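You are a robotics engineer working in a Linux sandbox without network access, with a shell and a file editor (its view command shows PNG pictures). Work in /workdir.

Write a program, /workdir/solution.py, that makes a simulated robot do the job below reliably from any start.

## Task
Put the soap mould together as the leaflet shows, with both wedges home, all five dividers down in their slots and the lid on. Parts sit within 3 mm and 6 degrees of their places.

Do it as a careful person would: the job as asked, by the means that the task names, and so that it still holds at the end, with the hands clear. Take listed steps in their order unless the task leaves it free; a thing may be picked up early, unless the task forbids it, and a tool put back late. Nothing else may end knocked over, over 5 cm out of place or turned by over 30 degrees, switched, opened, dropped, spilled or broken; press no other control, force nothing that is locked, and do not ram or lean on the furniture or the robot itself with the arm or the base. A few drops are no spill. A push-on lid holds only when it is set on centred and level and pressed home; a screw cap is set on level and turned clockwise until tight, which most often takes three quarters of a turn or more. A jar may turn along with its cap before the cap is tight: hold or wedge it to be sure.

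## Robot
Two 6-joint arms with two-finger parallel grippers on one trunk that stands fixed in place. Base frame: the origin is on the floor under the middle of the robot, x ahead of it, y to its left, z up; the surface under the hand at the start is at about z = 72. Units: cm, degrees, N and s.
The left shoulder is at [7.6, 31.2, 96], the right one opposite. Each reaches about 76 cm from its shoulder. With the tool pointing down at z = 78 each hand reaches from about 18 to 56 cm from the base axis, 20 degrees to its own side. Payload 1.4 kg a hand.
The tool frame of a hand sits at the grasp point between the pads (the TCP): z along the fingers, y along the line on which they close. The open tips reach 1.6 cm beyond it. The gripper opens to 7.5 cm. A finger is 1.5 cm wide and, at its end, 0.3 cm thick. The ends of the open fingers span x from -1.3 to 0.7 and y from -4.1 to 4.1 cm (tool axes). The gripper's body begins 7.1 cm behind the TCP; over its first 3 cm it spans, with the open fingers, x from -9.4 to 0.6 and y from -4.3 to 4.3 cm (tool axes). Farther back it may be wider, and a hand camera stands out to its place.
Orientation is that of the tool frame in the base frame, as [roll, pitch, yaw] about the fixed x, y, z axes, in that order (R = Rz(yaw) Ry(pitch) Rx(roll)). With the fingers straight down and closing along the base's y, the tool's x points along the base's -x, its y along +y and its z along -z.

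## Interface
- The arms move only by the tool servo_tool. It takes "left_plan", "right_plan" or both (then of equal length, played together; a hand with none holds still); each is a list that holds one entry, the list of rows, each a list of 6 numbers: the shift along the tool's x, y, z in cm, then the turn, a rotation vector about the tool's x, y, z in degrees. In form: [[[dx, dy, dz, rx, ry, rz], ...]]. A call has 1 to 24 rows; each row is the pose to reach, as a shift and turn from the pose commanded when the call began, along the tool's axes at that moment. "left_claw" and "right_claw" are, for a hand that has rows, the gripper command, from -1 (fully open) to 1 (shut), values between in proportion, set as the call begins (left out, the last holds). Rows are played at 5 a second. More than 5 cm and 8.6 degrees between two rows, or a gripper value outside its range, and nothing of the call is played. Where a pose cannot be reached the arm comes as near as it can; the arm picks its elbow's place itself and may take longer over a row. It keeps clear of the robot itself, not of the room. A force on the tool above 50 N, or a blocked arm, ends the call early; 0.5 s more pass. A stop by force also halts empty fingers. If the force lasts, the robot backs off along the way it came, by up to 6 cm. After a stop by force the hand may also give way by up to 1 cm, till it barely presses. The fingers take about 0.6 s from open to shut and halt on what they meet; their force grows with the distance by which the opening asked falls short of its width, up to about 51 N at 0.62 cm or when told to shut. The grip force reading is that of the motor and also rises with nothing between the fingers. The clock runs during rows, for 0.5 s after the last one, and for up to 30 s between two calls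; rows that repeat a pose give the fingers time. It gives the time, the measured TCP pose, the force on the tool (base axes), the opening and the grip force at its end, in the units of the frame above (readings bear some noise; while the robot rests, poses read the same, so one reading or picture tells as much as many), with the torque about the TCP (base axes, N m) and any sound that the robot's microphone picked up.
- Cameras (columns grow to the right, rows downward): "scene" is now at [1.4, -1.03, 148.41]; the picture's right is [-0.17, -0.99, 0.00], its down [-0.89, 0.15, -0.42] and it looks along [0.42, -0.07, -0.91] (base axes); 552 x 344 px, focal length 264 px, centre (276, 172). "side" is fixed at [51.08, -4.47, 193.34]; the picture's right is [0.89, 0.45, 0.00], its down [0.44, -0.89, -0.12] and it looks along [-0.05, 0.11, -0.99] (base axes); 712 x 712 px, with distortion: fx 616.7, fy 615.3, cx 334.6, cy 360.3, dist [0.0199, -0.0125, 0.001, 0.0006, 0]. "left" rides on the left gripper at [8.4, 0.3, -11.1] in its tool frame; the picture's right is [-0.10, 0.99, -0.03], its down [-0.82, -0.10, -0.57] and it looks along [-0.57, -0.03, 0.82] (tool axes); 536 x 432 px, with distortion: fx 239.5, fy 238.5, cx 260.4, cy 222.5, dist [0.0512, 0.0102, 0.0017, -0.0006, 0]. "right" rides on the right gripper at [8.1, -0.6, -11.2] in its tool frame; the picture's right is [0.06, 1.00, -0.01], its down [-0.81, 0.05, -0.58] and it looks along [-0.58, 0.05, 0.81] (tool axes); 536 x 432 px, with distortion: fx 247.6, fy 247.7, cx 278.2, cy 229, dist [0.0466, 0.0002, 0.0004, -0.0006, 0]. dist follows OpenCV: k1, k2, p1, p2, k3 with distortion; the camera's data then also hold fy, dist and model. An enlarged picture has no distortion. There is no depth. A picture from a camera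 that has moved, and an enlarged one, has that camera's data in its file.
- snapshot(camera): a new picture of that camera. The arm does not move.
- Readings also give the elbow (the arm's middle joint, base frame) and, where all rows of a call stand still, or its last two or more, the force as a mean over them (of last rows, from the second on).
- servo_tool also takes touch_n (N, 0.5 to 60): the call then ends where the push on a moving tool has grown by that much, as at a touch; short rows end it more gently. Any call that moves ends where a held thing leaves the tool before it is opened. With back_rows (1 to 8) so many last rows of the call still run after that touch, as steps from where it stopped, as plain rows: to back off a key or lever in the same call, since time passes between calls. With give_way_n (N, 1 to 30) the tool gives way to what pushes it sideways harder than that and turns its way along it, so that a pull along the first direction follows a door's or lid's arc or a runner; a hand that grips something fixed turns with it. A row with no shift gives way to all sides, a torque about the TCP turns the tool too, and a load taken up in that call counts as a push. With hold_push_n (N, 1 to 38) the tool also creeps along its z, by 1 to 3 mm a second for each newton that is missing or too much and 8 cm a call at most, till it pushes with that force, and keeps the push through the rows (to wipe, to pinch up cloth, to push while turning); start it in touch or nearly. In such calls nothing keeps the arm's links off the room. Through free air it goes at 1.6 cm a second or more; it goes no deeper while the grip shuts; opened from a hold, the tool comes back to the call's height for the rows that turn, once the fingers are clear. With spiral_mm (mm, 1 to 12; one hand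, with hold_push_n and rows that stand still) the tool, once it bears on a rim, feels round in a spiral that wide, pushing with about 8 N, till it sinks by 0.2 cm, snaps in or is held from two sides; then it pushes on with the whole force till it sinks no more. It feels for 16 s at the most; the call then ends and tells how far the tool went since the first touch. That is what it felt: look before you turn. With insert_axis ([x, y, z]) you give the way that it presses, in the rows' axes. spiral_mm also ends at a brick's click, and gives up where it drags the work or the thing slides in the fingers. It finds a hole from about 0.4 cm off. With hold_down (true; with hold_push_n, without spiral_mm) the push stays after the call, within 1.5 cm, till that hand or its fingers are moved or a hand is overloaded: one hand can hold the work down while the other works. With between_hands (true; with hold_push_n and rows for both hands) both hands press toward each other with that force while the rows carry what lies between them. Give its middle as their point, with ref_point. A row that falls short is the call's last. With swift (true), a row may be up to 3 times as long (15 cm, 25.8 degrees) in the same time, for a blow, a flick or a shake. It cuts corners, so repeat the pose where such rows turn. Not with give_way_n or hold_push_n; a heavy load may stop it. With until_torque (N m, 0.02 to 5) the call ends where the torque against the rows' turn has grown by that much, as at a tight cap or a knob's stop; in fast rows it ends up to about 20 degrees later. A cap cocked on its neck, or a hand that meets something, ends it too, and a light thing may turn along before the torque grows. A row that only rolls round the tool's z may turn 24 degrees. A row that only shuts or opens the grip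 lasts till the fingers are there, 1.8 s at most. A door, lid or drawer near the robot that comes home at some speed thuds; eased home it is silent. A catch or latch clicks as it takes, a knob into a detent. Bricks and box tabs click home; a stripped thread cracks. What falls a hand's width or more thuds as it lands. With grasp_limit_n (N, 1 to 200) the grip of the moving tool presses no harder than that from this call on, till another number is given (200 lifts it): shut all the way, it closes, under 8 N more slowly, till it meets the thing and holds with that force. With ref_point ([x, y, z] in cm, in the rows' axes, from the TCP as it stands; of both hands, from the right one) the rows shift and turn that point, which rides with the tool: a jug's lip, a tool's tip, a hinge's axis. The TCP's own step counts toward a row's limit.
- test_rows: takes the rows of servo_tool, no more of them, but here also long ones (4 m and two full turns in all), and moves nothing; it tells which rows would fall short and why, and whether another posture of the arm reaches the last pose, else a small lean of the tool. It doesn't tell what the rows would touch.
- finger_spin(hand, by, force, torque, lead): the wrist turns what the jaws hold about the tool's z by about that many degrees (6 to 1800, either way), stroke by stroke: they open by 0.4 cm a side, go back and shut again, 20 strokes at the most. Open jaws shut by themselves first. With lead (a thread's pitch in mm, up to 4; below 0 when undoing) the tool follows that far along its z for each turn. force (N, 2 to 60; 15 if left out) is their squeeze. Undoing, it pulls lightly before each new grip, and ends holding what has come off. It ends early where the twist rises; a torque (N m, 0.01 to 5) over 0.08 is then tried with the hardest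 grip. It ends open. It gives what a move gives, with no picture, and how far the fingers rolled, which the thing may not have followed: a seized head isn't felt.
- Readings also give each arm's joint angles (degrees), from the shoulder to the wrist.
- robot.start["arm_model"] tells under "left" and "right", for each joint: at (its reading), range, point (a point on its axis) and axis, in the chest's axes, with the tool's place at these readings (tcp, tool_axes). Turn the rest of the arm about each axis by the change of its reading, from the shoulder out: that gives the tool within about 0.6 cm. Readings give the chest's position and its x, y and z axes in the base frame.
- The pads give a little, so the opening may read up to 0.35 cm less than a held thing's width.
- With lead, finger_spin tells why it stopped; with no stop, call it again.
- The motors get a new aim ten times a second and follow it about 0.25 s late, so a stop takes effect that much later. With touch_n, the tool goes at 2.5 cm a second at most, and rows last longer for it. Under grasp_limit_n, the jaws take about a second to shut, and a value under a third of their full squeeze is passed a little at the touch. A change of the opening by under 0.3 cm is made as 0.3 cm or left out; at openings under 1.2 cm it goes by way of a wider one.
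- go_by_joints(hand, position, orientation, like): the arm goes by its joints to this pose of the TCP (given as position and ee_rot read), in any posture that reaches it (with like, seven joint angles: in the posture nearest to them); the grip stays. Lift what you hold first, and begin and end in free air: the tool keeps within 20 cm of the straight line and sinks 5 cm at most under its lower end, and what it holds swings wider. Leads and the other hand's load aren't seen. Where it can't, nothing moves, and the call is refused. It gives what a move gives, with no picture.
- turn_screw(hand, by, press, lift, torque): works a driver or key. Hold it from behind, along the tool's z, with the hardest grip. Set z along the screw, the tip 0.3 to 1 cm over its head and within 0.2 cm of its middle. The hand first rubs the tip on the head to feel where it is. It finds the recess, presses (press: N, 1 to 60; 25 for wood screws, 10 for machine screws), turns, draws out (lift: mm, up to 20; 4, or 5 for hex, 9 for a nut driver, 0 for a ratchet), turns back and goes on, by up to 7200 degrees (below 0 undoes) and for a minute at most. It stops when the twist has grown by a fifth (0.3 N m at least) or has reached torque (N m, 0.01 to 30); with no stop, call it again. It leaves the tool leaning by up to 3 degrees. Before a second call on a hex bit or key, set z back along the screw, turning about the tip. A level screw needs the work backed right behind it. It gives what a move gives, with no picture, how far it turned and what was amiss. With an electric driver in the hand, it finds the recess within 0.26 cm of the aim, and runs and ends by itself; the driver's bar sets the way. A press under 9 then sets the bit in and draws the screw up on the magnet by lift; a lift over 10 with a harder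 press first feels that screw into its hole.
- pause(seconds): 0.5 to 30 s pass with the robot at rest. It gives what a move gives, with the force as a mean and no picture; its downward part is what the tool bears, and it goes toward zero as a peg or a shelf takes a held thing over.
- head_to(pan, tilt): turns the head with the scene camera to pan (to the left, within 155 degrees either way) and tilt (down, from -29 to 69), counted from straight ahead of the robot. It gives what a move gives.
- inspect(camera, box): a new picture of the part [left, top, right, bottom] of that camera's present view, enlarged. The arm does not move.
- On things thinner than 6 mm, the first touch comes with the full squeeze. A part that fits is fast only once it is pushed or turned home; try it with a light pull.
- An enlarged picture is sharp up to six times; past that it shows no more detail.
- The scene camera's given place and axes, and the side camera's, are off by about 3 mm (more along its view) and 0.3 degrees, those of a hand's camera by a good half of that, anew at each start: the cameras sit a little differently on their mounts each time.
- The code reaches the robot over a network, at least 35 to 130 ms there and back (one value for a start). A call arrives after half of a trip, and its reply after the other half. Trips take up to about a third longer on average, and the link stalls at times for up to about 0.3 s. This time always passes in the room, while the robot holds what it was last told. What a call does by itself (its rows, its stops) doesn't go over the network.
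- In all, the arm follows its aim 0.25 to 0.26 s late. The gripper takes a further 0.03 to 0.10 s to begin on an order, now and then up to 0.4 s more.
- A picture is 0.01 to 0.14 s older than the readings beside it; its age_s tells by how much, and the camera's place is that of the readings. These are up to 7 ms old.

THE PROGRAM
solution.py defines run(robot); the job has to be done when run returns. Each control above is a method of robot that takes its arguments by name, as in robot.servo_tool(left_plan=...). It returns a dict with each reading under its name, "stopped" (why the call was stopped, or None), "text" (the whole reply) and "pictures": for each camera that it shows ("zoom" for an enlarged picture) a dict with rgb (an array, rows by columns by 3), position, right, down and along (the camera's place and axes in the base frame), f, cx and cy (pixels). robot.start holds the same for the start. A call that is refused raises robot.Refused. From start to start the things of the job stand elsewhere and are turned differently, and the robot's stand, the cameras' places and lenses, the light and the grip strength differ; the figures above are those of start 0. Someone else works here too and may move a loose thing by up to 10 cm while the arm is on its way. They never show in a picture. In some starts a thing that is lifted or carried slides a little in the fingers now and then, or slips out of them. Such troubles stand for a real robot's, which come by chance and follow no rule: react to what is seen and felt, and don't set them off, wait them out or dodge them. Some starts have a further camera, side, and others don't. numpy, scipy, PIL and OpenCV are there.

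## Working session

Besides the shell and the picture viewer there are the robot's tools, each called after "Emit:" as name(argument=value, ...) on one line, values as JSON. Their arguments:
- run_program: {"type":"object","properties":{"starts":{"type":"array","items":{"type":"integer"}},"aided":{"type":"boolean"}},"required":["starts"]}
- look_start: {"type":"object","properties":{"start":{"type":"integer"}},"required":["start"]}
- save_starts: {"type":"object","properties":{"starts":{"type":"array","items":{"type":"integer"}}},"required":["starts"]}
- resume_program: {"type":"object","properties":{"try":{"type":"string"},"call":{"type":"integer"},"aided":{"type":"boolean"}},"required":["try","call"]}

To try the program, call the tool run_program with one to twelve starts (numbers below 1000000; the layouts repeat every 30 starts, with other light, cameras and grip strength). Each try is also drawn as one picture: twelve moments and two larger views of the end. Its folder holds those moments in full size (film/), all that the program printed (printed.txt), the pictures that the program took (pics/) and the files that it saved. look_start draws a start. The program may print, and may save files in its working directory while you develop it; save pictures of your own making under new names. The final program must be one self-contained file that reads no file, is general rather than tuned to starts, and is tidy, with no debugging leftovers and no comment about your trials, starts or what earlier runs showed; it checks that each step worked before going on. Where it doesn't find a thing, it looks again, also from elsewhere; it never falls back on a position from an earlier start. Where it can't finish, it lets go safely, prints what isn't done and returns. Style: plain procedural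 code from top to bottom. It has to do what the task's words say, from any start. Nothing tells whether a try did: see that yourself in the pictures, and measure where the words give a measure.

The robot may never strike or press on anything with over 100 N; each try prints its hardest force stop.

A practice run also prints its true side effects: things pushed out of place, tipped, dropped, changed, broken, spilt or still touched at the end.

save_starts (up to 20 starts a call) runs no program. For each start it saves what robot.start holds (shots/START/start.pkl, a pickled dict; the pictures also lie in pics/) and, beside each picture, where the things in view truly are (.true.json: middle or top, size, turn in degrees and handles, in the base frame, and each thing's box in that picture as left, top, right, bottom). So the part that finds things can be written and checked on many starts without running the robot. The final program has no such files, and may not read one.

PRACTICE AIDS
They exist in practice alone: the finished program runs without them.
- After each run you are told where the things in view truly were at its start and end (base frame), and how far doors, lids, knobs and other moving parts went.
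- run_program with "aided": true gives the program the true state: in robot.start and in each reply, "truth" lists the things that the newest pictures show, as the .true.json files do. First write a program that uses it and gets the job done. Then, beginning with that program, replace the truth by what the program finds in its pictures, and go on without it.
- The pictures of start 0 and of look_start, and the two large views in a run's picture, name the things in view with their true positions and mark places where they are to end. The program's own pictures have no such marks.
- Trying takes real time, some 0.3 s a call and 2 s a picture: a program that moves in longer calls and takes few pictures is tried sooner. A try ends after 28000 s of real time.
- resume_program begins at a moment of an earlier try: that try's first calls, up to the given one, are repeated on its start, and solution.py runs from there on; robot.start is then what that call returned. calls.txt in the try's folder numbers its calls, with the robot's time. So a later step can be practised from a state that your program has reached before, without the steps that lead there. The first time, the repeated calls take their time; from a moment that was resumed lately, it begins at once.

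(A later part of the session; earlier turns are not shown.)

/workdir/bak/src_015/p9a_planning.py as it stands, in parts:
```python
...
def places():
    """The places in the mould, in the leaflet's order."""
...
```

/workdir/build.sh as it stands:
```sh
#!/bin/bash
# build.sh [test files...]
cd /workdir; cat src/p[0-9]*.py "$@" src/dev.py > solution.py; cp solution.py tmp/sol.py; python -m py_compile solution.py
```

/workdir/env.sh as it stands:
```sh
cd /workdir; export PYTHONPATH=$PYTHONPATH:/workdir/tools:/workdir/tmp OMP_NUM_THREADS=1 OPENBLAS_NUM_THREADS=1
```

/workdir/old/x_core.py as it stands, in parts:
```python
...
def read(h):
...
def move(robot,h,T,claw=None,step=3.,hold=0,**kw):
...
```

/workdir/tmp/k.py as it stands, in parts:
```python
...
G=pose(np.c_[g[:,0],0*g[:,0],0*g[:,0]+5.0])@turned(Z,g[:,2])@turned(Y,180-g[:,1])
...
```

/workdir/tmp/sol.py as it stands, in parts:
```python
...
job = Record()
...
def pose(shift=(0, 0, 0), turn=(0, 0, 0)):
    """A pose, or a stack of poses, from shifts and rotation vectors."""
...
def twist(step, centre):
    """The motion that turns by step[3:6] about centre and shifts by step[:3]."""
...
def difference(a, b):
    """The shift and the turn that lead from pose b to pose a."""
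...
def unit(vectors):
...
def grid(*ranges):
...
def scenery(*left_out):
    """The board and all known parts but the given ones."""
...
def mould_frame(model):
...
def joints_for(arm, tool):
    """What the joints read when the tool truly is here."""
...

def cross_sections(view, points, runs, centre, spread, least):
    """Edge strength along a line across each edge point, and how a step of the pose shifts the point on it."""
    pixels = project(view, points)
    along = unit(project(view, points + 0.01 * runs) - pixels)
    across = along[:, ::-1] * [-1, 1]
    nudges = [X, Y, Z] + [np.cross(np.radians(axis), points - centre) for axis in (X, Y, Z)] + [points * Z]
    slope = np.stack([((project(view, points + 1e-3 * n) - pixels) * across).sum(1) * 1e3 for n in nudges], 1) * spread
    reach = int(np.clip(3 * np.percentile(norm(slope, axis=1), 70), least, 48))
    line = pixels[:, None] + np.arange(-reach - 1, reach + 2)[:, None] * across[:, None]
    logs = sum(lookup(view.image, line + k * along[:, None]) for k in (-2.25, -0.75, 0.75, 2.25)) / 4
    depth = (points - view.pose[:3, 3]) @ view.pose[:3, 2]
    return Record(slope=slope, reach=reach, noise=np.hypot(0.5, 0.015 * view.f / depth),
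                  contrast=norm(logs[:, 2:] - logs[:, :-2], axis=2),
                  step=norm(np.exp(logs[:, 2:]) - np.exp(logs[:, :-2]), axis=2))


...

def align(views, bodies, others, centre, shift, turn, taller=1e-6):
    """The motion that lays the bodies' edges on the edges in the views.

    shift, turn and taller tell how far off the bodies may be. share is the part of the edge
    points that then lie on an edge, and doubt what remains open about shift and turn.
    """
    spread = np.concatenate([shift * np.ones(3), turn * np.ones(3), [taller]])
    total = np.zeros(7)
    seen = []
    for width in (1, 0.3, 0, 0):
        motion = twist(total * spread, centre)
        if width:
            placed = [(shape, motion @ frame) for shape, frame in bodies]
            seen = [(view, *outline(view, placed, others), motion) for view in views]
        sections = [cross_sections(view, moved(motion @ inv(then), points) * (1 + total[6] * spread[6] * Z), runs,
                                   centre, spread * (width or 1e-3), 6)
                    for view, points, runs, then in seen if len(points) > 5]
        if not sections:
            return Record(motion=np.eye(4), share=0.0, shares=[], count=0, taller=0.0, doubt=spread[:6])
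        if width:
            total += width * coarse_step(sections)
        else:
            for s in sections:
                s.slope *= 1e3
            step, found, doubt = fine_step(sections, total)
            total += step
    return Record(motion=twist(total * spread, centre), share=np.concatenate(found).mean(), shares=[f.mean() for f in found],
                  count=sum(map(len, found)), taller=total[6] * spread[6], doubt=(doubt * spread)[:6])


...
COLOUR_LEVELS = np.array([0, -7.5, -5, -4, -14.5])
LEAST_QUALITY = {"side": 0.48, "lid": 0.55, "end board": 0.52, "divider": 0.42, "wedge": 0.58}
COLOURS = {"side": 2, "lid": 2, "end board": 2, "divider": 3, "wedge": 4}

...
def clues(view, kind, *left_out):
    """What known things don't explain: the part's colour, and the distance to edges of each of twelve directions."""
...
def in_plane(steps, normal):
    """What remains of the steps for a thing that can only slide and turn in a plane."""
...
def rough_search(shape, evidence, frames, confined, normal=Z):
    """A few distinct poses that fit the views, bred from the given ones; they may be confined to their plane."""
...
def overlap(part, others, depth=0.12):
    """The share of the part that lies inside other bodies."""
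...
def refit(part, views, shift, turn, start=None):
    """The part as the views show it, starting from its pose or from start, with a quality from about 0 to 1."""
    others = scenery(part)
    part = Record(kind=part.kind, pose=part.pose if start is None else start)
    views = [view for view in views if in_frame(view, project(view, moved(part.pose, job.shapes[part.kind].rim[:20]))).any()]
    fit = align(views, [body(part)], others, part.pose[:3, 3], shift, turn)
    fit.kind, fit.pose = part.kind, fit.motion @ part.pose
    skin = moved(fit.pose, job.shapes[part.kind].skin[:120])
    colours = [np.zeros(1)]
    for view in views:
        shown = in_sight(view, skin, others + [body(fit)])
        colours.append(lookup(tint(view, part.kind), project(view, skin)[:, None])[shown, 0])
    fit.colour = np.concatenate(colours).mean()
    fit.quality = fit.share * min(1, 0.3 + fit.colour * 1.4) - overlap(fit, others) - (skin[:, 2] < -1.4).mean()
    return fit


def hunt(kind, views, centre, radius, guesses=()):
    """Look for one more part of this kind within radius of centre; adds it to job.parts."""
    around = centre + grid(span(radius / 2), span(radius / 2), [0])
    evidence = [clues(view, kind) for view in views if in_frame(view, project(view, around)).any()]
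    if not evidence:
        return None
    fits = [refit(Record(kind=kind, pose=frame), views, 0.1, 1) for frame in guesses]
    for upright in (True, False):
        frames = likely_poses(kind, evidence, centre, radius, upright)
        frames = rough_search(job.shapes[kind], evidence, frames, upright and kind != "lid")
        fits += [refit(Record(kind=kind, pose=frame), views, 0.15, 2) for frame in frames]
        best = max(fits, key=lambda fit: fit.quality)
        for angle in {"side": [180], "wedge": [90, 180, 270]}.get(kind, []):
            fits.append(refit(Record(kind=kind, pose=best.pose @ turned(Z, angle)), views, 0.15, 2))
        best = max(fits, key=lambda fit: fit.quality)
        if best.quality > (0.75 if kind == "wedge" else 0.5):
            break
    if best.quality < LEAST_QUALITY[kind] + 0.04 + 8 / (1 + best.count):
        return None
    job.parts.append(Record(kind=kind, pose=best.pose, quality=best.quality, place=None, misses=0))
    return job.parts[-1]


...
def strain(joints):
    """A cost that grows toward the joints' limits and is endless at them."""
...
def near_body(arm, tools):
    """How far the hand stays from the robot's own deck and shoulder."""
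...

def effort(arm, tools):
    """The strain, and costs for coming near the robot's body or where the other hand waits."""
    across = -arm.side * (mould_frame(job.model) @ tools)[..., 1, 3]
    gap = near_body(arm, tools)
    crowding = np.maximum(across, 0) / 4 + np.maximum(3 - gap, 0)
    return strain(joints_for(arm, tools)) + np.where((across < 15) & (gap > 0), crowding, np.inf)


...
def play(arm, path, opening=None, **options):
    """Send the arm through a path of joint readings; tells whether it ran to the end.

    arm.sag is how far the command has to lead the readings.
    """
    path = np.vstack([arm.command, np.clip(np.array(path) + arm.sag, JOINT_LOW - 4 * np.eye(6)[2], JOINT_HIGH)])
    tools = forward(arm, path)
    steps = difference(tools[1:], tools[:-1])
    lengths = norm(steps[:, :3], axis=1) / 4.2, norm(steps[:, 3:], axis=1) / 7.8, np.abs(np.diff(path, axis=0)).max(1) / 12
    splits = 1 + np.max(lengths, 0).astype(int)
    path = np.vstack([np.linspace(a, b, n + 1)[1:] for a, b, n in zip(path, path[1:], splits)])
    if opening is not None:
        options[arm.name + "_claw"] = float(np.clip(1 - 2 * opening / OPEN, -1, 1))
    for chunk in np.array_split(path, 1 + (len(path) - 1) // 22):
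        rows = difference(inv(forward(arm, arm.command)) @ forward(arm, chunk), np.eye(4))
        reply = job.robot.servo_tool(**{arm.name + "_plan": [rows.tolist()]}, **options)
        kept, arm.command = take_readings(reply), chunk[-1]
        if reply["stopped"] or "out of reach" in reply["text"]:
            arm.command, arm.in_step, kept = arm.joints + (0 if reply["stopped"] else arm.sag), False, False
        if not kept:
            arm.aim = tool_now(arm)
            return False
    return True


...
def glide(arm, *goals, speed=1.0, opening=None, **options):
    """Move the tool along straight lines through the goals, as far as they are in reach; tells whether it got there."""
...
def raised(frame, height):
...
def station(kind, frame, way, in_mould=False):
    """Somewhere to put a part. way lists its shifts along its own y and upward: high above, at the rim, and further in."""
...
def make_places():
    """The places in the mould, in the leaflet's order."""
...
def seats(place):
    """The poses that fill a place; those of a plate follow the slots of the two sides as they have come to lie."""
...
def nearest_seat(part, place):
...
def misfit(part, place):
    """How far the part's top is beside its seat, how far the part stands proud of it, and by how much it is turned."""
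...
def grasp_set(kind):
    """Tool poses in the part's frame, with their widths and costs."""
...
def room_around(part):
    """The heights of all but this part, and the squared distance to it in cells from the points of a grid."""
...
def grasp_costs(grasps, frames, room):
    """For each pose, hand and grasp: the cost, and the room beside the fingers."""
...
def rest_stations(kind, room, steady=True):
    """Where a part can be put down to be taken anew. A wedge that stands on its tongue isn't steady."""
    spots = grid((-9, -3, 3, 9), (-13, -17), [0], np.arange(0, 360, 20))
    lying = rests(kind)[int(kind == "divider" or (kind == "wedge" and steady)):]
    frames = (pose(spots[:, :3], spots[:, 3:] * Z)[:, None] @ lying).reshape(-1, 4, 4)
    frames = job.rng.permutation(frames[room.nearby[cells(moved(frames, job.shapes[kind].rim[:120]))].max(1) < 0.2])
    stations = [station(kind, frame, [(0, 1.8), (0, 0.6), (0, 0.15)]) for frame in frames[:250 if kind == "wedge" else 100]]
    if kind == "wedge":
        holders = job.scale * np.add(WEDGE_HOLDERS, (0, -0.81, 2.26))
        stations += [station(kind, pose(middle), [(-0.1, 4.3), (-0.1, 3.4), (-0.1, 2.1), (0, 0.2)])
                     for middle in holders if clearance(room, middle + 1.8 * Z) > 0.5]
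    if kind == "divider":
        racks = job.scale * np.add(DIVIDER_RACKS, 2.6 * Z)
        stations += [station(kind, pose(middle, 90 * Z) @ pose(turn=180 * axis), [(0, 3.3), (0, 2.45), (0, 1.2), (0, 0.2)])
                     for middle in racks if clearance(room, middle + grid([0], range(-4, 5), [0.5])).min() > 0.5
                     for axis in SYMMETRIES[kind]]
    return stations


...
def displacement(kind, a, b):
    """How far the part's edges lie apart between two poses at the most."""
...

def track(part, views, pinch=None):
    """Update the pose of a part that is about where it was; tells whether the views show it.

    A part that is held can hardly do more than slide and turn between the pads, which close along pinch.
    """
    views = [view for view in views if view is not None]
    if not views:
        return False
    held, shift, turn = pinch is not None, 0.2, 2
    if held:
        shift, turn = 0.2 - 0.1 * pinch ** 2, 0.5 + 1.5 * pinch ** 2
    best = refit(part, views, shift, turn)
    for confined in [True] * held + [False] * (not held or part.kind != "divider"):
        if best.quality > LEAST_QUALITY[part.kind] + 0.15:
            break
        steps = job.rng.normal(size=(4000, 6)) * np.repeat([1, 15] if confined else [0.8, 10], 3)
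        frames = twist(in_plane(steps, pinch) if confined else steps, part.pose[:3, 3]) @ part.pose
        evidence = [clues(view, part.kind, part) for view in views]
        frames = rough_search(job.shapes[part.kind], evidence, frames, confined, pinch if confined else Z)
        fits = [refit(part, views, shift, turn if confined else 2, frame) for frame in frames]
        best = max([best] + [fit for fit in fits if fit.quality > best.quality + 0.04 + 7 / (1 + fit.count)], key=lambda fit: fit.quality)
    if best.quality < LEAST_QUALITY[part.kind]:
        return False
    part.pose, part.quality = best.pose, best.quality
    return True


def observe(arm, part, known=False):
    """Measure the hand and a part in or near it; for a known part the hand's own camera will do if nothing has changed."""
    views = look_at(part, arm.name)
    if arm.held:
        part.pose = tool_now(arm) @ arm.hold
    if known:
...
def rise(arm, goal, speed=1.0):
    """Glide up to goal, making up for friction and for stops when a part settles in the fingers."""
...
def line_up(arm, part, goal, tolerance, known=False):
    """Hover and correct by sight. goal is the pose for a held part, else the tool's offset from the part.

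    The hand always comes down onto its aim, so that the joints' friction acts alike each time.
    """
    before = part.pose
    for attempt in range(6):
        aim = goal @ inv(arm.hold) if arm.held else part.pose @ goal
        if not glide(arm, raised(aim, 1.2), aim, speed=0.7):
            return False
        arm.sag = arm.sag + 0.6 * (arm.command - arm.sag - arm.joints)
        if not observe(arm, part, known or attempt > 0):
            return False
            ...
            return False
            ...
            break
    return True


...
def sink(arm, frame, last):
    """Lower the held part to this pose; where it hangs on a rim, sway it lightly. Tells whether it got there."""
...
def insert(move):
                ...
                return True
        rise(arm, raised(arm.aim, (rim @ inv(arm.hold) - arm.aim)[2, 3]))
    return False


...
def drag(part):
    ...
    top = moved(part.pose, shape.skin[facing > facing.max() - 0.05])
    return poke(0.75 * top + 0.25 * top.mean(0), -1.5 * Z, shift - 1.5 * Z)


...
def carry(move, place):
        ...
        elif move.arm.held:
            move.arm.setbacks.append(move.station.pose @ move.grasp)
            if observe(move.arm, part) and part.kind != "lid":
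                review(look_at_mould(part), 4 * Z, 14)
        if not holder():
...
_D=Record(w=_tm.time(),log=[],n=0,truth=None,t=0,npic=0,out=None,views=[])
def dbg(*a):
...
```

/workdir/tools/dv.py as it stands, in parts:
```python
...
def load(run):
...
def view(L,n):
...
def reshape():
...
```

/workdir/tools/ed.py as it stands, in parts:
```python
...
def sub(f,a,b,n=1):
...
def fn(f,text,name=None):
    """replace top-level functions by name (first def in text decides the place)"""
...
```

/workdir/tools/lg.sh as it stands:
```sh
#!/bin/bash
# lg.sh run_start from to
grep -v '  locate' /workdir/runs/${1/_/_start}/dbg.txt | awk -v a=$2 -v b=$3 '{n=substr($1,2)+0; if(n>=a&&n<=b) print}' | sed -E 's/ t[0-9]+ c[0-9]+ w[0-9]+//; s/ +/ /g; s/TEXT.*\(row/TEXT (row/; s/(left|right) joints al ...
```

View /workdir/tmp/a.png

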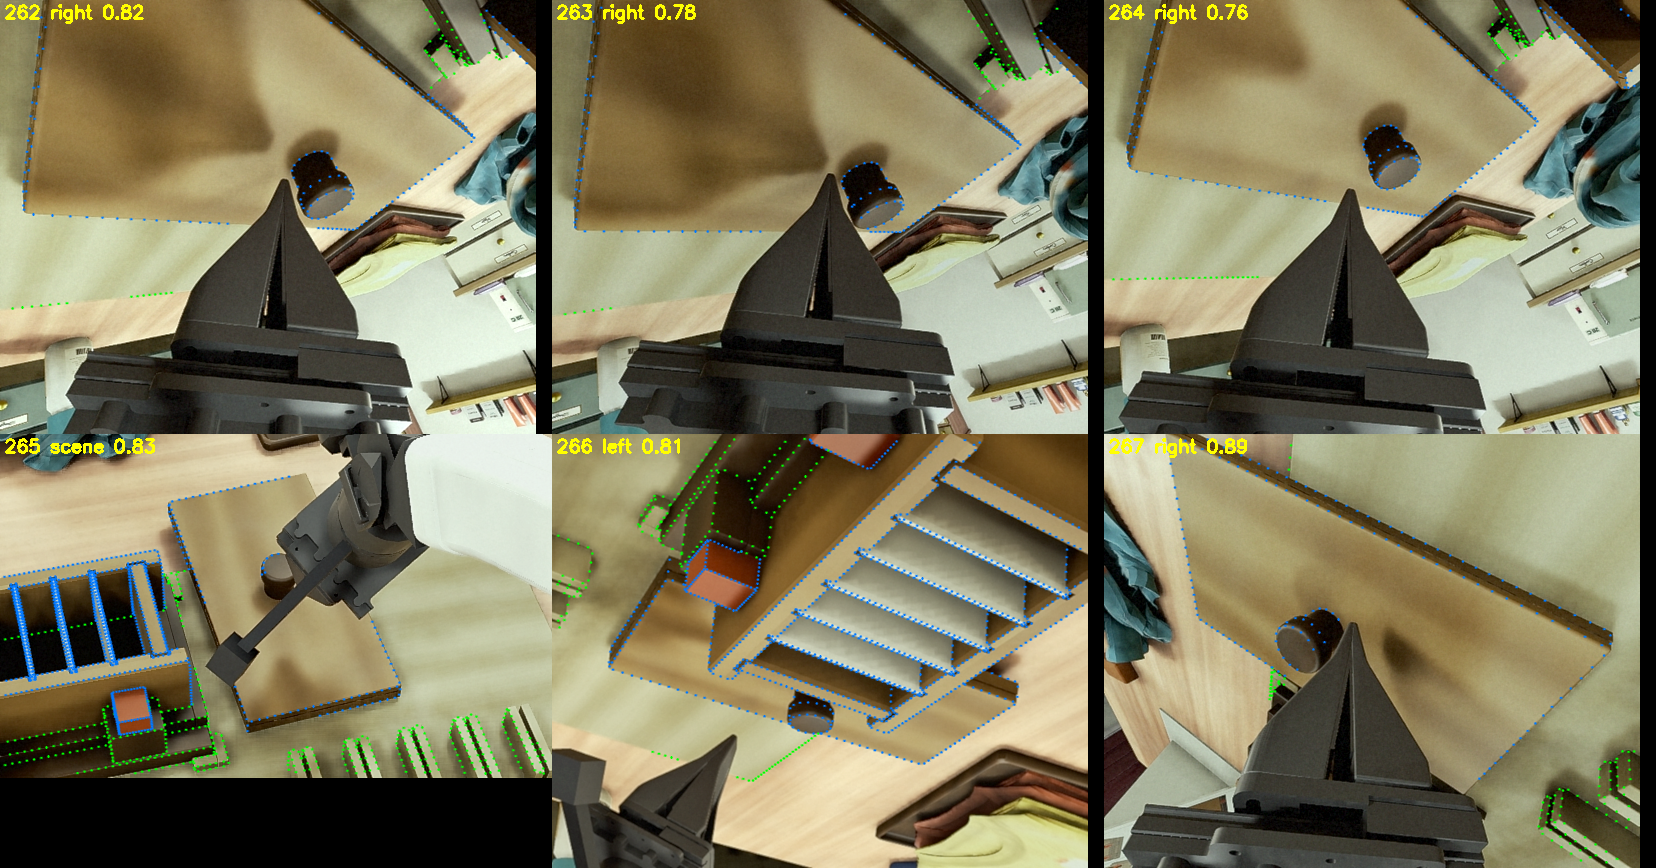

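```bash
. /workdir/env.sh; cat > tmp/t1.py <<'E'
from dv import *
import io
for r in sys.argv[1:]:
    L=load(r);sol._D.out=io.StringIO();reshape()
    job.parts=[Record(kind=k,pose=p,place=None,misses=0) for k,p in [v for v in L.views if v.npic==20][0].parts]
    job.grasps={'lid':grasp_set('lid')};job.places=make_places()
    for pl in job.places[:-1]:
        p=[p for p in job.parts if p.kind==pl.kind and p.place is None][0];p.pose=pl.pose;p.place=pl
    p=[p for p in job.parts if p.kind=='lid'][0];room=room_around(p);G=job.grasps['lid']
    a=grasp_costs(G,p.pose[None],room)[0][0];b=grasp_costs(G,seats(job.places[-1]),room)[0].min(0)
    S=rest_stations('lid',room)
    print(r,p.pose[:3,3],'pick',np.isfinite(a).sum(1),a.min(1),'put',np.isfinite(b).sum(1),b.min(1),'both',(a+b).min(1),'rests',len(S))
    for h in(0,1):
        for nm,c,fr in(('pick',a,p.pose),('put',b,np.eye(4))):
            ok=np.isfinite(c[h])
            if ok.any():
                z=G.tools[ok][:,:3,2];print('   ',h,nm,'down',np.percentile(np.degrees(np.arcsin(-z[:,2])),[0,100]),'az',np.unique(np.round(np.degrees(np.arctan2(z[:,1],z[:,0]))%180)),'camup',np.unique(np.sign(G.tools[ok][:,2,0])))
E
python tmp/t1.py 019_32 019_47 017_52 019_41; cat tools/layouts.py | head -20
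```

```text
019_32 [20.3   5.33 -0.  ] pick [0 9] [inf 6.3] put [406  84] [0.43 9.85] both [inf inf] rests 0
    0 put down [22.5 75. ] az [  0.  15.  30.  45.  60.  75.  90. 105. 120.] camup [-1.  1.]
    1 pick down [37.5 45. ] az [ 0. 15. 30.] camup [-1.]
    1 put down [22.5 37.5] az [ 75.  90. 105. 120. 135. 150.] camup [-1.]
019_47 [26.91 11.58 -0.15] pick [0 0] [inf inf] put [206  54] [ 1.6  10.97] both [inf inf] rests 0
    0 put down [22.5 52.5] az [ 15.  30.  45.  60.  75.  90. 105. 120.] camup [-1.]
    1 put down [22.5 30. ] az [ 90. 105. 120. 135. 150.] camup [-1.]
017_52 [26.27 11.24 -0.13] pick [0 3] [  inf 10.45] put [804   0] [0.21  inf] both [inf inf] rests 0
    0 put down [22.5 90. ] az [  0.  15.  30.  45.  60.  75.  90. 105. 120. 135. 150. 165.] camup [-1.  1.]
    1 pick down [30. 30.] az [45. 60. 75.] camup [-1.]
019_41 [33.27  9.73 -0.38] pick [ 0 19] [ inf 4.32] put [ 54 256] [11.66  0.58] both [ inf 9.68] rests 0
    0 put down [22.5 30. ] az [30. 45. 60. 75. 90.] camup [-1.]
    1 pick down [30. 45.] az [ 60.  75.  90. 105.] camup [-1.]
    1 put down [22.5 60. ] az [  0.  45.  60.  75.  90. 105. 120. 135. 150. 165.] camup [-1.]
import sys,pickle;sys.path.insert(0,'tools')
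from topview import things
import numpy as np
L={}
for s in range(30):
    T=things(s);b=[t for t in T if t['name']=='mould base'];B=[t for t in T if t['name']=='mould board']
    if not b+B: print('none',s);continue
    y=(b+B)[0]['yaw'];a=np.radians(y);sd=[t for t in T if t['name']=='slotted side']
    p=np.r_[b[0]['centre'][:2],b[0]['foot_top_z'][0]] if b else np.r_[np.array(B[0]['centre'][:2])+5.8*np.array([-np.sin(a),np.cos(a)]),B[0]['foot_top_z'][0]+1.1]
    L[s]=dict(p=p,yaw=y,k=B[0]['size'][0]/79.1 if B else b[0]['size'][0]/23.2,kz=sd[0]['size'][2]/6.166 if sd else 1,things=T)
pickle.dump(L,open('tmp/layouts.pkl','wb'))
```

```bash
. /workdir/env.sh; python - <<'E'
from ed import *
fn('p9b','''def track(part, views, pinch=None):
    """Update the pose of a part that is about where it was; tells whether the views show it.

    A part that is held can hardly do more than slide and turn between the pads, which close along pinch.
    The further off a match is, and the less of it shows, the better it has to be.
    """
    views = [view for view in views if view is not None]
    if not views:
        return False
    held, shift, turn, least = pinch is not None, 0.2, 2, LEAST_QUALITY[part.kind]
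    if held:
        shift, turn = 0.2 - 0.1 * pinch ** 2, 0.5 + 1.5 * pinch ** 2
    best = refit(part, views, shift, turn)
    for place in job.places:
        if best.quality < least + 0.15 and place.kind == part.kind and norm((place.pose - part.pose)[:3, 3]) < 1.3:
            best = max(best, refit(part, views, 0.1, 1, nearest_seat(part, place)), key=lambda fit: fit.quality)
    for confined in [True] * held + [False] * (not held or part.kind != "divider"):
        if best.quality > least + 0.15:
            break
        steps = job.rng.normal(size=(4000, 6)) * np.repeat([1, 15] if confined else [0.8, 10], 3)
        frames = twist(in_plane(steps, pinch) if confined else steps, part.pose[:3, 3]) @ part.pose
        evidence = [clues(view, part.kind, part) for view in views]
        for frame in rough_search(job.shapes[part.kind], evidence, frames, confined, pinch if confined else Z):
            fit = refit(part, views, shift, turn if confined else 2, frame)
            doubt = 16 / (1 + fit.count) + 0.02 * displacement(part.kind, fit.pose, part.pose)
            if fit.quality - doubt > max(best.quality - 0.03, least):
                best = fit
    if best.quality < least:
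        return False
    part.pose, part.quality = best.pose, best.quality
    return True
''')
sub('p9b','''        if not glide(arm, raised(aim, 1.2), aim, speed=0.7):
''','''        if norm(difference(aim, arm.aim)[3:]) > 12 or not glide(arm, raised(aim, 1.2), aim, speed=0.7):
''')
sub('p9b','''            return False
        if all(arm.held and sink(''','''            return False
        hovering = arm.aim[2, 3]
        if all(arm.held and sink(''')
sub('p9b','''        rise(arm, raised(arm.aim, (rim @ inv(arm.hold) - arm.aim)[2, 3]))
''','''        rise(arm, raised(arm.aim, max(hovering, (rim @ inv(arm.hold))[2, 3]) - arm.aim[2, 3]))
''')
sub('p9c','''            move.arm.setbacks.append(move.station.pose @ move.grasp)
''','''            move.arm.setbacks.append(move.station.pose @ move.grasp)
            rise(move.arm, raised(move.arm.aim, 3))
''')
sub('p9a','''    spots = grid((-9, -3, 3, 9), (-13, -17), [0], np.arange(0, 360, 20))
''','''    area = ((21, 24, 27, 30), (-1, 1.5, 4)) if kind == "lid" else ((-9, -3, 3, 9), (-13, -17))
    spots = grid(*area, [0], np.arange(0, 360, 20))
''')
fn('p7','''def effort(arm, tools):
    """The strain, and costs for coming near the robot's body or where the other hand waits."""
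    x, y, _ = np.moveaxis((mould_frame(job.model) @ tools)[..., :3, 3], -1, 0)
    across, gap = -arm.side * y, near_body(arm, tools)
    crowding = np.maximum(across, 0) / 4 + np.maximum(3 - gap, 0)
    return strain(joints_for(arm, tools)) + np.where((across < np.maximum(15, x - 30)) & (gap > 0), crowding, np.inf)
''')
sub('p9b','''-1.5 * Z, shift - 1.5 * Z)''','''-2.8 * Z, shift + unit(shift) - 2.8 * Z)''')
E
./build.sh; python tools/t_plan.py l 019_{32,47,41,45,44,34} 017_52; tools/lg.sh 019_44 545 575;  tools/lg.sh 019_47 100 160; tools/lg.sh 019_47 305 320
```

```text
[546 p233] track divider True .65 [-.08 -.02 -.06 .05 .11 .66] [231, 232, 233]
[546 p233] line_up True 3 [-.13 .18 -.03 .14 .15 .27]
[549 p234] line_up True 1 [ .03 -.03 .12 -.07 .13 -.05]
[550 p234] sink True 1 .07 [-.5, .2, .8]
[551 p234] sink True 1 .13 [-.4, -1.1, -.2]
[552 p234] sink True 1 .35 [-.2, -.1, 2.1]
[555 p237] track divider True .75 [ .36 .03 .07 -.11 -.07 -.25] [235, 236, 237]
[555 p237] insert True .19 hold [ .26 -.03 -.08 -.17 -.05 -.39]
[563 p241] track divider False .75 [. . . . . .] [238, 239, 240, 241]
[563 p241] FILLED divider [.01 . .05]
[563 p241] state s9/2 s2/4 e5/0 e2/2 w6/1 w8/2 d13/4 d14/3 d1/0
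[563 p241] forget divider [.03 .01 5.42]
[563 p241] SEARCH divider [.03 .01 5.42]
[571 p246] track divider True .51 [-.04 .12 -.14 -1.14 -.04 -.19] [242, 243, 244, 245, 246]
[571 p246] state s9/2 s5/4 e9/3 e2/2 w3/1 w6/1 d19/14 d17/11
[571 p246] hunt divider .59 [-.01 -.01 5.48] [-. -.01 1. ] [242, 243, 244, 245, 246]
[571 p246] FILLED divider [.06 .06 .69]
[571 p246] state s9/2 s5/4 e0/0 e0/0 w3/1 w6/1 d0/0 d0/0 d6/6
[571 p246] missing []
[571 p246] PICK divider right [ 15.34 -11.78 2.75] w .27 slack 1.19 cost 4.42 lean .0 .0 to [2.73 .01 5.42]
[101 p45] line_up True 8 [-.19 .28 .49 -.45 .17 -.02]
[113 p48] track side True .91 [ .07 .01 .14 -.16 -3.41 .38] [46, 47, 48]
[113 p48] picked True 1.28
[113 p48] INSERT left .0 [ . -4.46 4.83]
[114 p48] line_up False 0 [-1.01 -1.7 -1.09 -4.81 .49 .7 ]
[114 p48] insert False 1.28 hold [ .06 -.02 -.19 -. 3.41 -.41]
[117 p51] track side True .8 [-.05 . -.05 -.2 -.24 .02] [49, 50, 51]
[120 p54] state s4/1
[120 p54] INSERT left .0 [ . -4.46 4.83]
[121 p54] line_up False 0 [-.79 -2.73 -1.12 -6.56 1.04 -.46]
[121 p54] insert False 1.28 hold [-.01 -.02 -.16 -.19 3.65 -.5 ]
[124 p57] track side True .86 [-.02 .01 -.03 .03 -.56 -.09] [55, 56, 57]
[127 p60] state s5/1
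[127 p60] INSERT left 0 [ 3. -17. 3.24]
[132 p63] track side True .84 [ .03 -.01 .14 .1 -.05 .03] [61, 62, 63]
[132 p63] line_up True 3 [-.17 -.09 . .13 .58 .17]
[137 p66] track side True .86 [-.04 -.02 .05 -.34 -.17 -.01] [64, 65, 66]
[137 p66] line_up True 3 [-.1 -.08 -.1 -.2 .42 -.3 ]
[138 p66] sink True 1 .48 [1.8, -.1, .9]
[138 p66] insert True 1.28 hold [ .05 .02 -.19 -.22 .22 -.09]
[144 p69] track side True .78 [ .03 .06 .09 -.43 .07 -.28] [67, 68, 69]
[144 p69] PICK side left [ 3.05 -16.95 3.32] w 1.32 slack 1.4 cost 1.78 lean .0 .0 to [ . -4.46 4.83]
[149 p72] track side True .73 [-.02 -.01 -.01 .15 -.3 -.08] [70, 71, 72]
[151 p73] line_up True 4 [ .15 -.07 -.13 .11 .07 .08]
[158 p74] picked True 1.28
[158 p74] INSERT left .0 [ . -4.46 4.83]
[309 p144] track wedge True .82 [ .08 -.09 .01 -.85 -.03 1.18] [141, 142, 143, 144]
[309 p144] FILLED wedge [.09 .01 1.46]
[309 p144] state s4/2 s8/2 e2/0 e3/1 w9/1
[309 p144] PICK wedge left [-22.56 -5.72 1.07] w 2.52 slack 1.4 cost 37.83 lean .0 0 to [ -9. -17. 1.12]
[314 p147] track wedge True .92 [-.05 -.16 -3.05 2.54 .22 .22] [145, 146, 147]
[314 p147] line_up False 3 [ 2.88 -.28 .51 .29 .12 -2.93]
[314 p147] picked False 3.89
[317 p150] track wedge True .93 [-.01 -.01 .02 -. .44 -.03] [148, 149, 150]
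[317 p150] PICK wedge left [-19.82 -7.03 1.11] w 2.52 slack 1.4 cost 42.56 lean .0 0 to [ -3. -17. 1.12]/workdir/tools/t_plan.py:5: RuntimeWarning: invalid value encountered in arccos
  return '%s%s%.0f'%(m.part.kind[0],m.arm.name[0].upper(),m.cost)+('(%d,%d)'%(abs(m.pick_lean),abs(m.put_lean)) if m.pick_lean or m.put_lean else '')+('w%.1f'%(m.width) if m.part.kind=='wedge' or m.width>4 else '')+('' if m.station.in_mould else '>%s'%('X' if m.station.next_grasp is not None else 'H' if len(m.station.way)==4 else '%d'%np.degrees(np.arccos(m.station.pose[2,2]))))+('x%.0f'%(m.grasp[0,3]+m.grasp[0,2]) if m.pick_lean else '')+('c%.0f'%(t[2,:3]@(8.4,0,-11.1)) if m.part.kind=='lid' else '')
Traceback (most recent call last):
  File "/workdir/tools/t_plan.py", line 21, in <module>
    m=min(M,key=lambda m:m.cost);o.append(show(m));m.part.pose=m.station.pose;pl.part=m.part
                                          ~~~~^^^
  File "/workdir/tools/t_plan.py", line 5, in show
    return '%s%s%.0f'%(m.part.kind[0],m.arm.name[0].upper(),m.cost)+('(%d,%d)'%(abs(m.pick_lean),abs(m.put_lean)) if m.pick_lean or m.put_lean else '')+('w%.1f'%(m.width) if m.part.kind=='wedge' or m.width>4 else '')+('' if m.station.in_mould else '>%s'%('X' if m.station.next_grasp is not None else 'H' if len(m.station.way)==4 else '%d'%np.degrees(np.arccos(m.station.pose[2,2]))))+('x%.0f'%(m.grasp[0,3]+m.grasp[0,2]) if m.pick_lean else '')+('c%.0f'%(t[2,:3]@(8.4,0,-11.1)) if m.part.kind=='lid' else '')
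                                                                                                                                                                                                                                                                                                                                              ~~~~^~~~~~~~~~~~~~~~~~~~~~~~~~~~~~~~~~~~~~~~~~~
ValueError: cannot convert float NaN to integer
```

```bash
. /workdir/env.sh; sed -i 's/np.arccos(m.station.pose\[2,2\])/np.arccos(np.clip(m.station.pose[2,2],-1,1))/' tools/t_plan.py; python tools/t_plan.py l 019_{32,47,41} 017_52; cat > tmp/t1.py <<'E'
from dv import *
L=load(sys.argv[1]);reshape()
V=[view(L,int(n)) for n in sys.argv[2:]]
job.parts=[Record(kind=k,pose=p,place=None,misses=0) for k,p in V[0].parts]
for p in job.parts:
  if p.kind=='divider' and abs(p.pose[0,3])<8:
    for vs in [[v] for v in V]+[V]:
        f=refit(p,vs,.15,1);print(round(p.pose[0,3]),[v.npic for v in vs],round(f.quality,2),round(f.share,2),f.count,round(f.colour,2),round(overlap(f,scenery(p)),2),difference(f.pose,p.pose))
E
python tmp/t1.py 019_44 238 239 240 241; python tools/dv.py 019_44 1.4 238 239 240 241
```

```text
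019_32 lR44>0c0 lR17c0 1s 151
019_47 lNONE 1s 190
019_41 lR10c3 0s 190
017_52 lR29c-1 1s 190
-5 [238] 0.55 0.6 84 0.5 0.05 [-0.14 -0.19 -0.03  0.17 -2.12 -0.24]
-5 [239] 0.5 0.51 75 0.9 0.01 [-0.   -0.01 -0.01 -0.08  1.81  0.8 ]
-5 [240] 0.94 0.98 58 0.88 0.04 [ 0.09 -0.17 -0.09 -0.02  0.98 -0.03]
-5 [241] 0.64 0.64 61 0.92 0.0 [ 0.01  0.12  0.11 -0.09 -0.64 -0.3 ]
-5 [238, 239, 240, 241] 0.41 0.44 310 0.74 0.03 [-0.12 -0.15  0.05 -0.16 -1.32 -0.26]
-3 [238] 0.61 0.61 61 0.68 0.0 [-0.1   0.    0.06 -0.15 -2.14 -0.16]
-3 [239] 0.92 0.93 131 0.91 0.01 [-0.05 -0.04 -0.02 -0.45  1.01 -0.27]
-3 [240] 0.98 0.98 59 0.89 0.0 [ 0.03 -0.05 -0.04 -0.12  0.85 -0.15]
-3 [241] 0.53 0.54 61 0.86 0.01 [-0.    0.13  0.1  -0.18 -0.65  0.25]
-3 [238, 239, 240, 241] 0.75 0.75 286 0.86 0.0 [-0.04 -0.1   0.01 -0.31  0.37 -0.17]
0 [238] 0.63 0.63 91 0.77 0.0 [-0.07  0.06  0.1  -0.12 -2.68 -0.69]
0 [239] 0.32 0.32 78 0.91 0.0 [ 0.03  0.12  0.1   0.06  2.06 -0.16]
0 [240] 0.96 0.98 59 0.79 0.02 [ 0.05 -0.12 -0.03  0.36  0.83  0.35]
0 [241] 0.36 0.36 70 0.75 0.0 [-0.05 -0.02  0.02  0.02 -0.94 -0.06]
0 [238, 239, 240, 241] 0.4 0.41 319 0.83 0.01 [-0.08  0.    0.06 -0.2  -2.04 -0.41]
```

View /workdir/tmp/a.png

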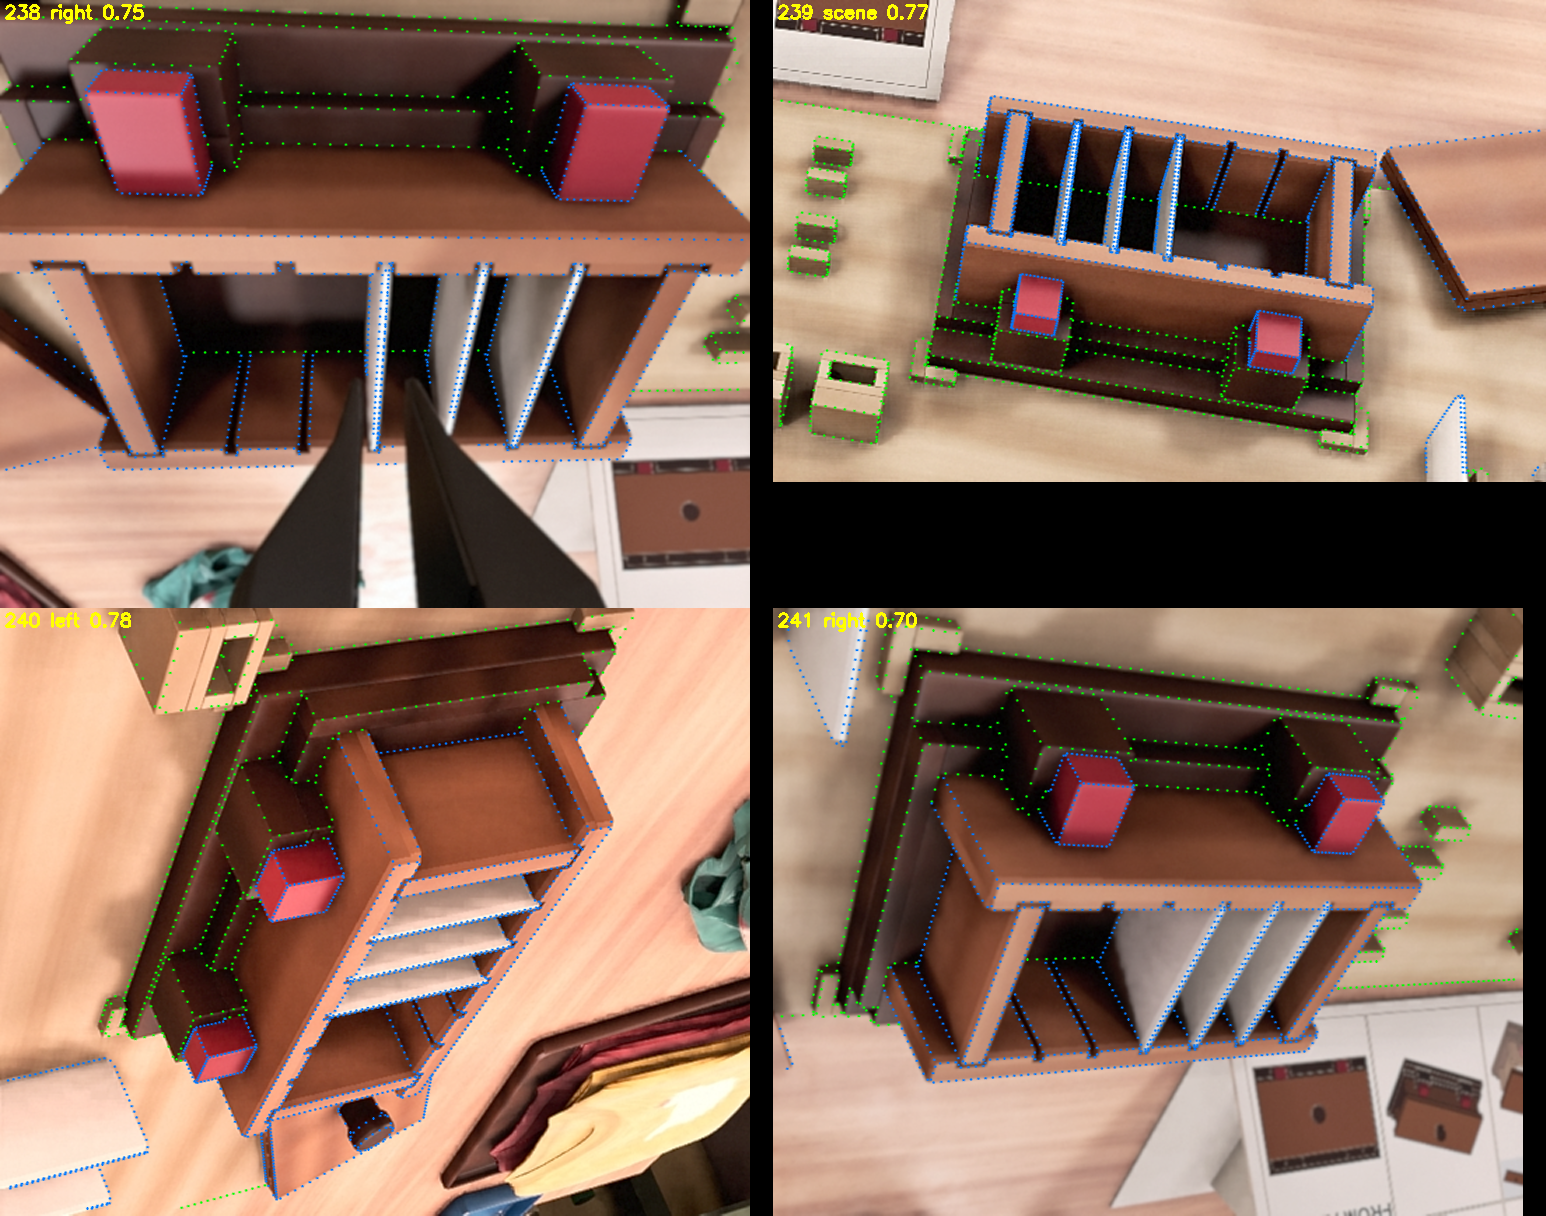

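```bash
. /workdir/env.sh; cat tools/t_seat.py; python - <<'E'
from ed import *
sub('p5','def cross_sections(view, points, runs, centre, spread, least):','def cross_sections(view, points, runs, centre, spread, fuzz):')
sub('p5','70), least, 48))','70), 6, 48))')
sub('p5','noise=np.hypot(0.5, 0.015','noise=np.hypot(fuzz, 0.015')
sub('p5','def align(views, bodies, others, centre, shift, turn, taller=1e-6):','def align(views, bodies, others, centre, shift, turn, taller=1e-6, fuzz=0.5):')
sub('p5','spread * (width or 1e-3), 6)','spread * (width or 1e-3), fuzz)')
sub('p5','''    shift, turn and taller tell how far off the bodies may be. share is the part of the edge
    points that then lie on an edge, and doubt what remains open about shift and turn.''','''    shift, turn and taller tell how far off the bodies may be, fuzz by how many pixels an edge is unsure.
    share is the part of the edge points that then lie on an edge, doubt what remains open about shift and turn.''')
sub('p6','part.pose[:3, 3], shift, turn)','part.pose[:3, 3], shift, turn, fuzz=FUZZ.get(part.kind, 0.5))')
sub('p6','''COLOURS = {"side"''','''# The thin white top of a divider looks wider than it is.
FUZZ = {"divider": 0.85}
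COLOURS = {"side"''')
E
./build.sh; cat > tmp/t1.py <<'E'
from dv import *
import re,io
R={}
for run in sys.argv[1:]:
    L=load(run);reshape();txt=open(L.run+'/dbg.txt').read()
    for m in re.findall(r'track divider \w+ .*\] \[(\d+, \d+, \d+, \d+)\]',txt)[1:4:2]:
        V=[view(L,int(n)) for n in m.split(',')]
        job.parts=[Record(kind=k,pose=p,place=None,misses=0) for k,p in V[0].parts];job.places=make_places()
        for pl in job.places[6:11]:
            p=[p for p in job.parts if p.kind=='divider' and norm((p.pose-pl.pose)[:3,3])<1]
            for fz in(.5,.85,1.1):
                FUZZ['divider']=fz
                for vs in(V,V[1:]):
                    q=p[0] if p else Record(kind='divider',pose=pl.pose)
                    f=refit(q,vs,.15,1.5);R.setdefault((bool(p),fz),[]).append([f.quality,misfit(f,pl)[1]])
for k in sorted(R): print(k,len(R[k]),np.percentile(R[k],[0,5,25,50,95,100],axis=0).T.ravel())
E
python tmp/t1.py 019_{32,34,41,44,45} 017_{43,48,52}
```

```text
"""quality at the seat against free fits, for observations after release"""
from dv import *
import re,io
for run in sys.argv[1:]:
    L=load(run);sol._D.out=io.StringIO();lines=open(L.run+'/dbg.txt').read().split('\n')
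    lines=[l for l in lines if '  locate' not in l]
    for a,b in zip(lines,lines[1:]):
        if ' track ' in a and ('FILLED' in b or 'misfit' in b):
            kind=re.search(r'track (.*?) (True|False)',a)[1]
            ns=eval(a[a.rindex('['):]);vs=[view(L,n) for n in ns]
            job.parts=[Record(kind=k,pose=p,place=None,quality=1) for k,p in vs[0].parts]
            prev=[v for v in L.views if v.npic==ns[0]-1][0].parts
            ch=[i for i,(p,q) in enumerate(zip(prev,job.parts)) if p[0]==kind==q.kind and not np.allclose(p[1],q.pose)]
            if len(ch)!=1: continue
            part=job.parts[ch[0]]
            for p in job.parts:
                if p.kind=='side' and abs(p.pose[0,3])<1: p.place=1
            pl=min((p for p in job.places if p.kind==kind),key=lambda p:norm(p.pose[:3,3]-part.pose[:3,3]))
            fr=seats(pl);seat=fr[displacement(kind,part.pose,fr).argmin()]
            f0=refit(part,vs,0.03,0.3);f1=refit(part,vs,0.08,0.7,seat);f2=refit(part,vs,0.2,2,seat)
            f3=refit(part,vs,0.08,0.7,raised(seat,-0.4))
            print(run,ns[0],kind[:4],'held' if 'misfit' in b else 'rel ','| logged %.2f n%d'%(f0.quality,f0.count),np.array(misfit(part,pl)),'| seat %.2f c%.2f'%(f1.quality,f1.colour),np.array(misfit(f1,pl)),'| wide %.2f'%f2.quality,np.array(misfit(f2,pl)),'| low %.2f'%f3.quality,np.array(misfit(f3,pl))[1:2])
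(False, 0.5) 62 [-0.03 -0.02  0.02  0.04  0.11  0.15  0.    0.01  0.07  0.13  0.36  0.45]
(False, 0.85) 62 [-0.02  0.01  0.05  0.09  0.2   0.22  0.    0.02  0.07  0.14  0.39  0.44]
(False, 1.1) 62 [0.02 0.04 0.08 0.13 0.24 0.28 0.   0.01 0.08 0.13 0.4  0.45]
(True, 0.5) 98 [0.41 0.52 0.67 0.75 0.95 0.95 0.   0.   0.01 0.02 0.08 0.09]
(True, 0.85) 98 [0.71 0.77 0.91 0.96 1.   1.   0.   0.   0.01 0.02 0.07 0.09]
(True, 1.1) 98 [0.86 0.91 0.96 0.98 1.   1.   0.   0.   0.01 0.02 0.07 0.09]
```

```bash
. /workdir/env.sh; python - <<'E'
from ed import *
sub('p6','"divider": 0.42','"divider": 0.55')
sub('p6','best.quality > (0.75 if kind == "wedge" else 0.5)','best.quality > LEAST_QUALITY[kind] + 0.17')
E
./build.sh; cat src/t_rep.py | head -8; cat tools/t_hunt.py; python tools/sm.py runs/017_* | cut -c1-400
```

```text
def run(robot):
    start_job(robot);find_board()
    arm=job.arms['left'];rng=job.rng
    base=raised(places()[1].pose,9)@turned(Y,180)
    base=min([base,base@turned(Z,180)],key=lambda t:strain(joints_for(arm,t)))
    travel(arm,base,1)
from dv import *
for r in sys.argv[1:]:
    L=load(r);V=[view(L,n) for n in job.sv];T=truth(L);job.parts=[];t=time.time();o=[]
    sc=job.scale;make_shapes();job.scale=sc
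    for s in job.shapes.values(): stretch(s,sc)
    for k,n in COUNTS.items():
        for i in range(n):
            p=hunt(k,V,np.array([*STORES[k][:2],2])*job.scale,STORES[k][2])
            if p is None: o.append(k[0]+'NONE');continue
            c=moved(p.pose,np.array([[0,0,1.96*(k=='lid')]]))[0];e=min(norm(c-x[1]) for x in T if x[0]==k)
            o.append('%s%d'%(k[0],100*p.quality)+('(ERR %.1f)'%e if e>.45 else '')+('[%d]'%np.degrees(np.arccos(p.pose[2,2])) if k=='wedge' else '')+('FLIP' if k=='side' and p.pose[1,1]<0 else ''))
    print(r,*o,[x[3] for x in T if x[0]=='wedge'],'%.0fs'%(time.time()-t),flush=True)
    pickle.dump(job.parts,open(f'tmp/parts_{r}.pkl','wb'))
017_start30  sL(0,18)~~. sL(6,0)x. eL~. [200 p102 t268 c66 w484]
017_start32  sL. sL. eL. eL. wL. wL wL wL. dL. dL. dR. dR. dR.<PUSH@537> lR!line<UNSEATED@588><ASIDE@588><SEARCH@592>....<SEARCH@600><PUSH@616><PUSH@629><PUSH@640><PUSH@652><PUSH@664><PUSH@676><SEARCH@688> sL!line!pick<PUSH@713><PUSH@716><PUSH@719> [723 p357 t944 c203 w1547]
017_start41  sL(30,42)!line<HANDOVER@66>~. [101 p45 t192 c67 w416]
017_start43  sL(12,42)~~. sL(24,0)!line!pick sL(24,12)xxxxxxxx!linexxxxxxxx!line sL. eL~~. eL eR~~. wL. wL wR!pick wR!pick wR!pick wR!pick wR!pick wR wL. dR. dRx. dRx~. dR~~.<SEARCH@1108> dR.<PUSH@1158> lR. [1216 p585 t1466 c200 w2687]
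017_start44  sR(30,18)<HANDOVER@60><HANDOVER@69><HANDOVER@81>. sR(24,0). eR. eR. wR wL wR. wR wL wR. dR~. dR~. dR. dR~. dR~. lR. [716 p321 t925 c153 w1531]
017_start45  sR(42,24)<STOPPED@57>!pick sR(36,24)<STOPPED@83>!pick sR(30,24)!pick sL!line!pick sL(12,0) sR(0,12)~~. sR(24,0). eR. eL eR~~~. wR. wL!pick wL!pick wL!pick wR wL wR. dR!line!pick dR!line!pick dR!pick dR!pick dR!pick dR!pick dR!pick dR!pick dR!pick dR!pick dR!pick dR!pick [747 p349 t897 c150 w1534]
017_start48  sL(18,36). sL(30,18)<STOPPED@103>xxxxxxxxxxxxxxxxxxxx!line sR. eL. eL. wL wL. wL wL wL!line!pick<SEARCH@1061> wL. dRx~. dR. dRx!line dR~!line<HANDOVER@1317><HANDOVER@1331>!line. dR. dR. lR. [1528 p826 t1685 c255 w3250]
017_start52  sL. sL. eL. eL. wL. wR wL. dL. dL. dLxxxx<SEARCH@504> dR<HANDOVER@530>. dR~~. dR.<PUSH@663> lL!line<ASIDE@707><SEARCH@711>....<SEARCH@719><SEARCH@772>. lL. [840 p405 t1176 c236 w1896]
```

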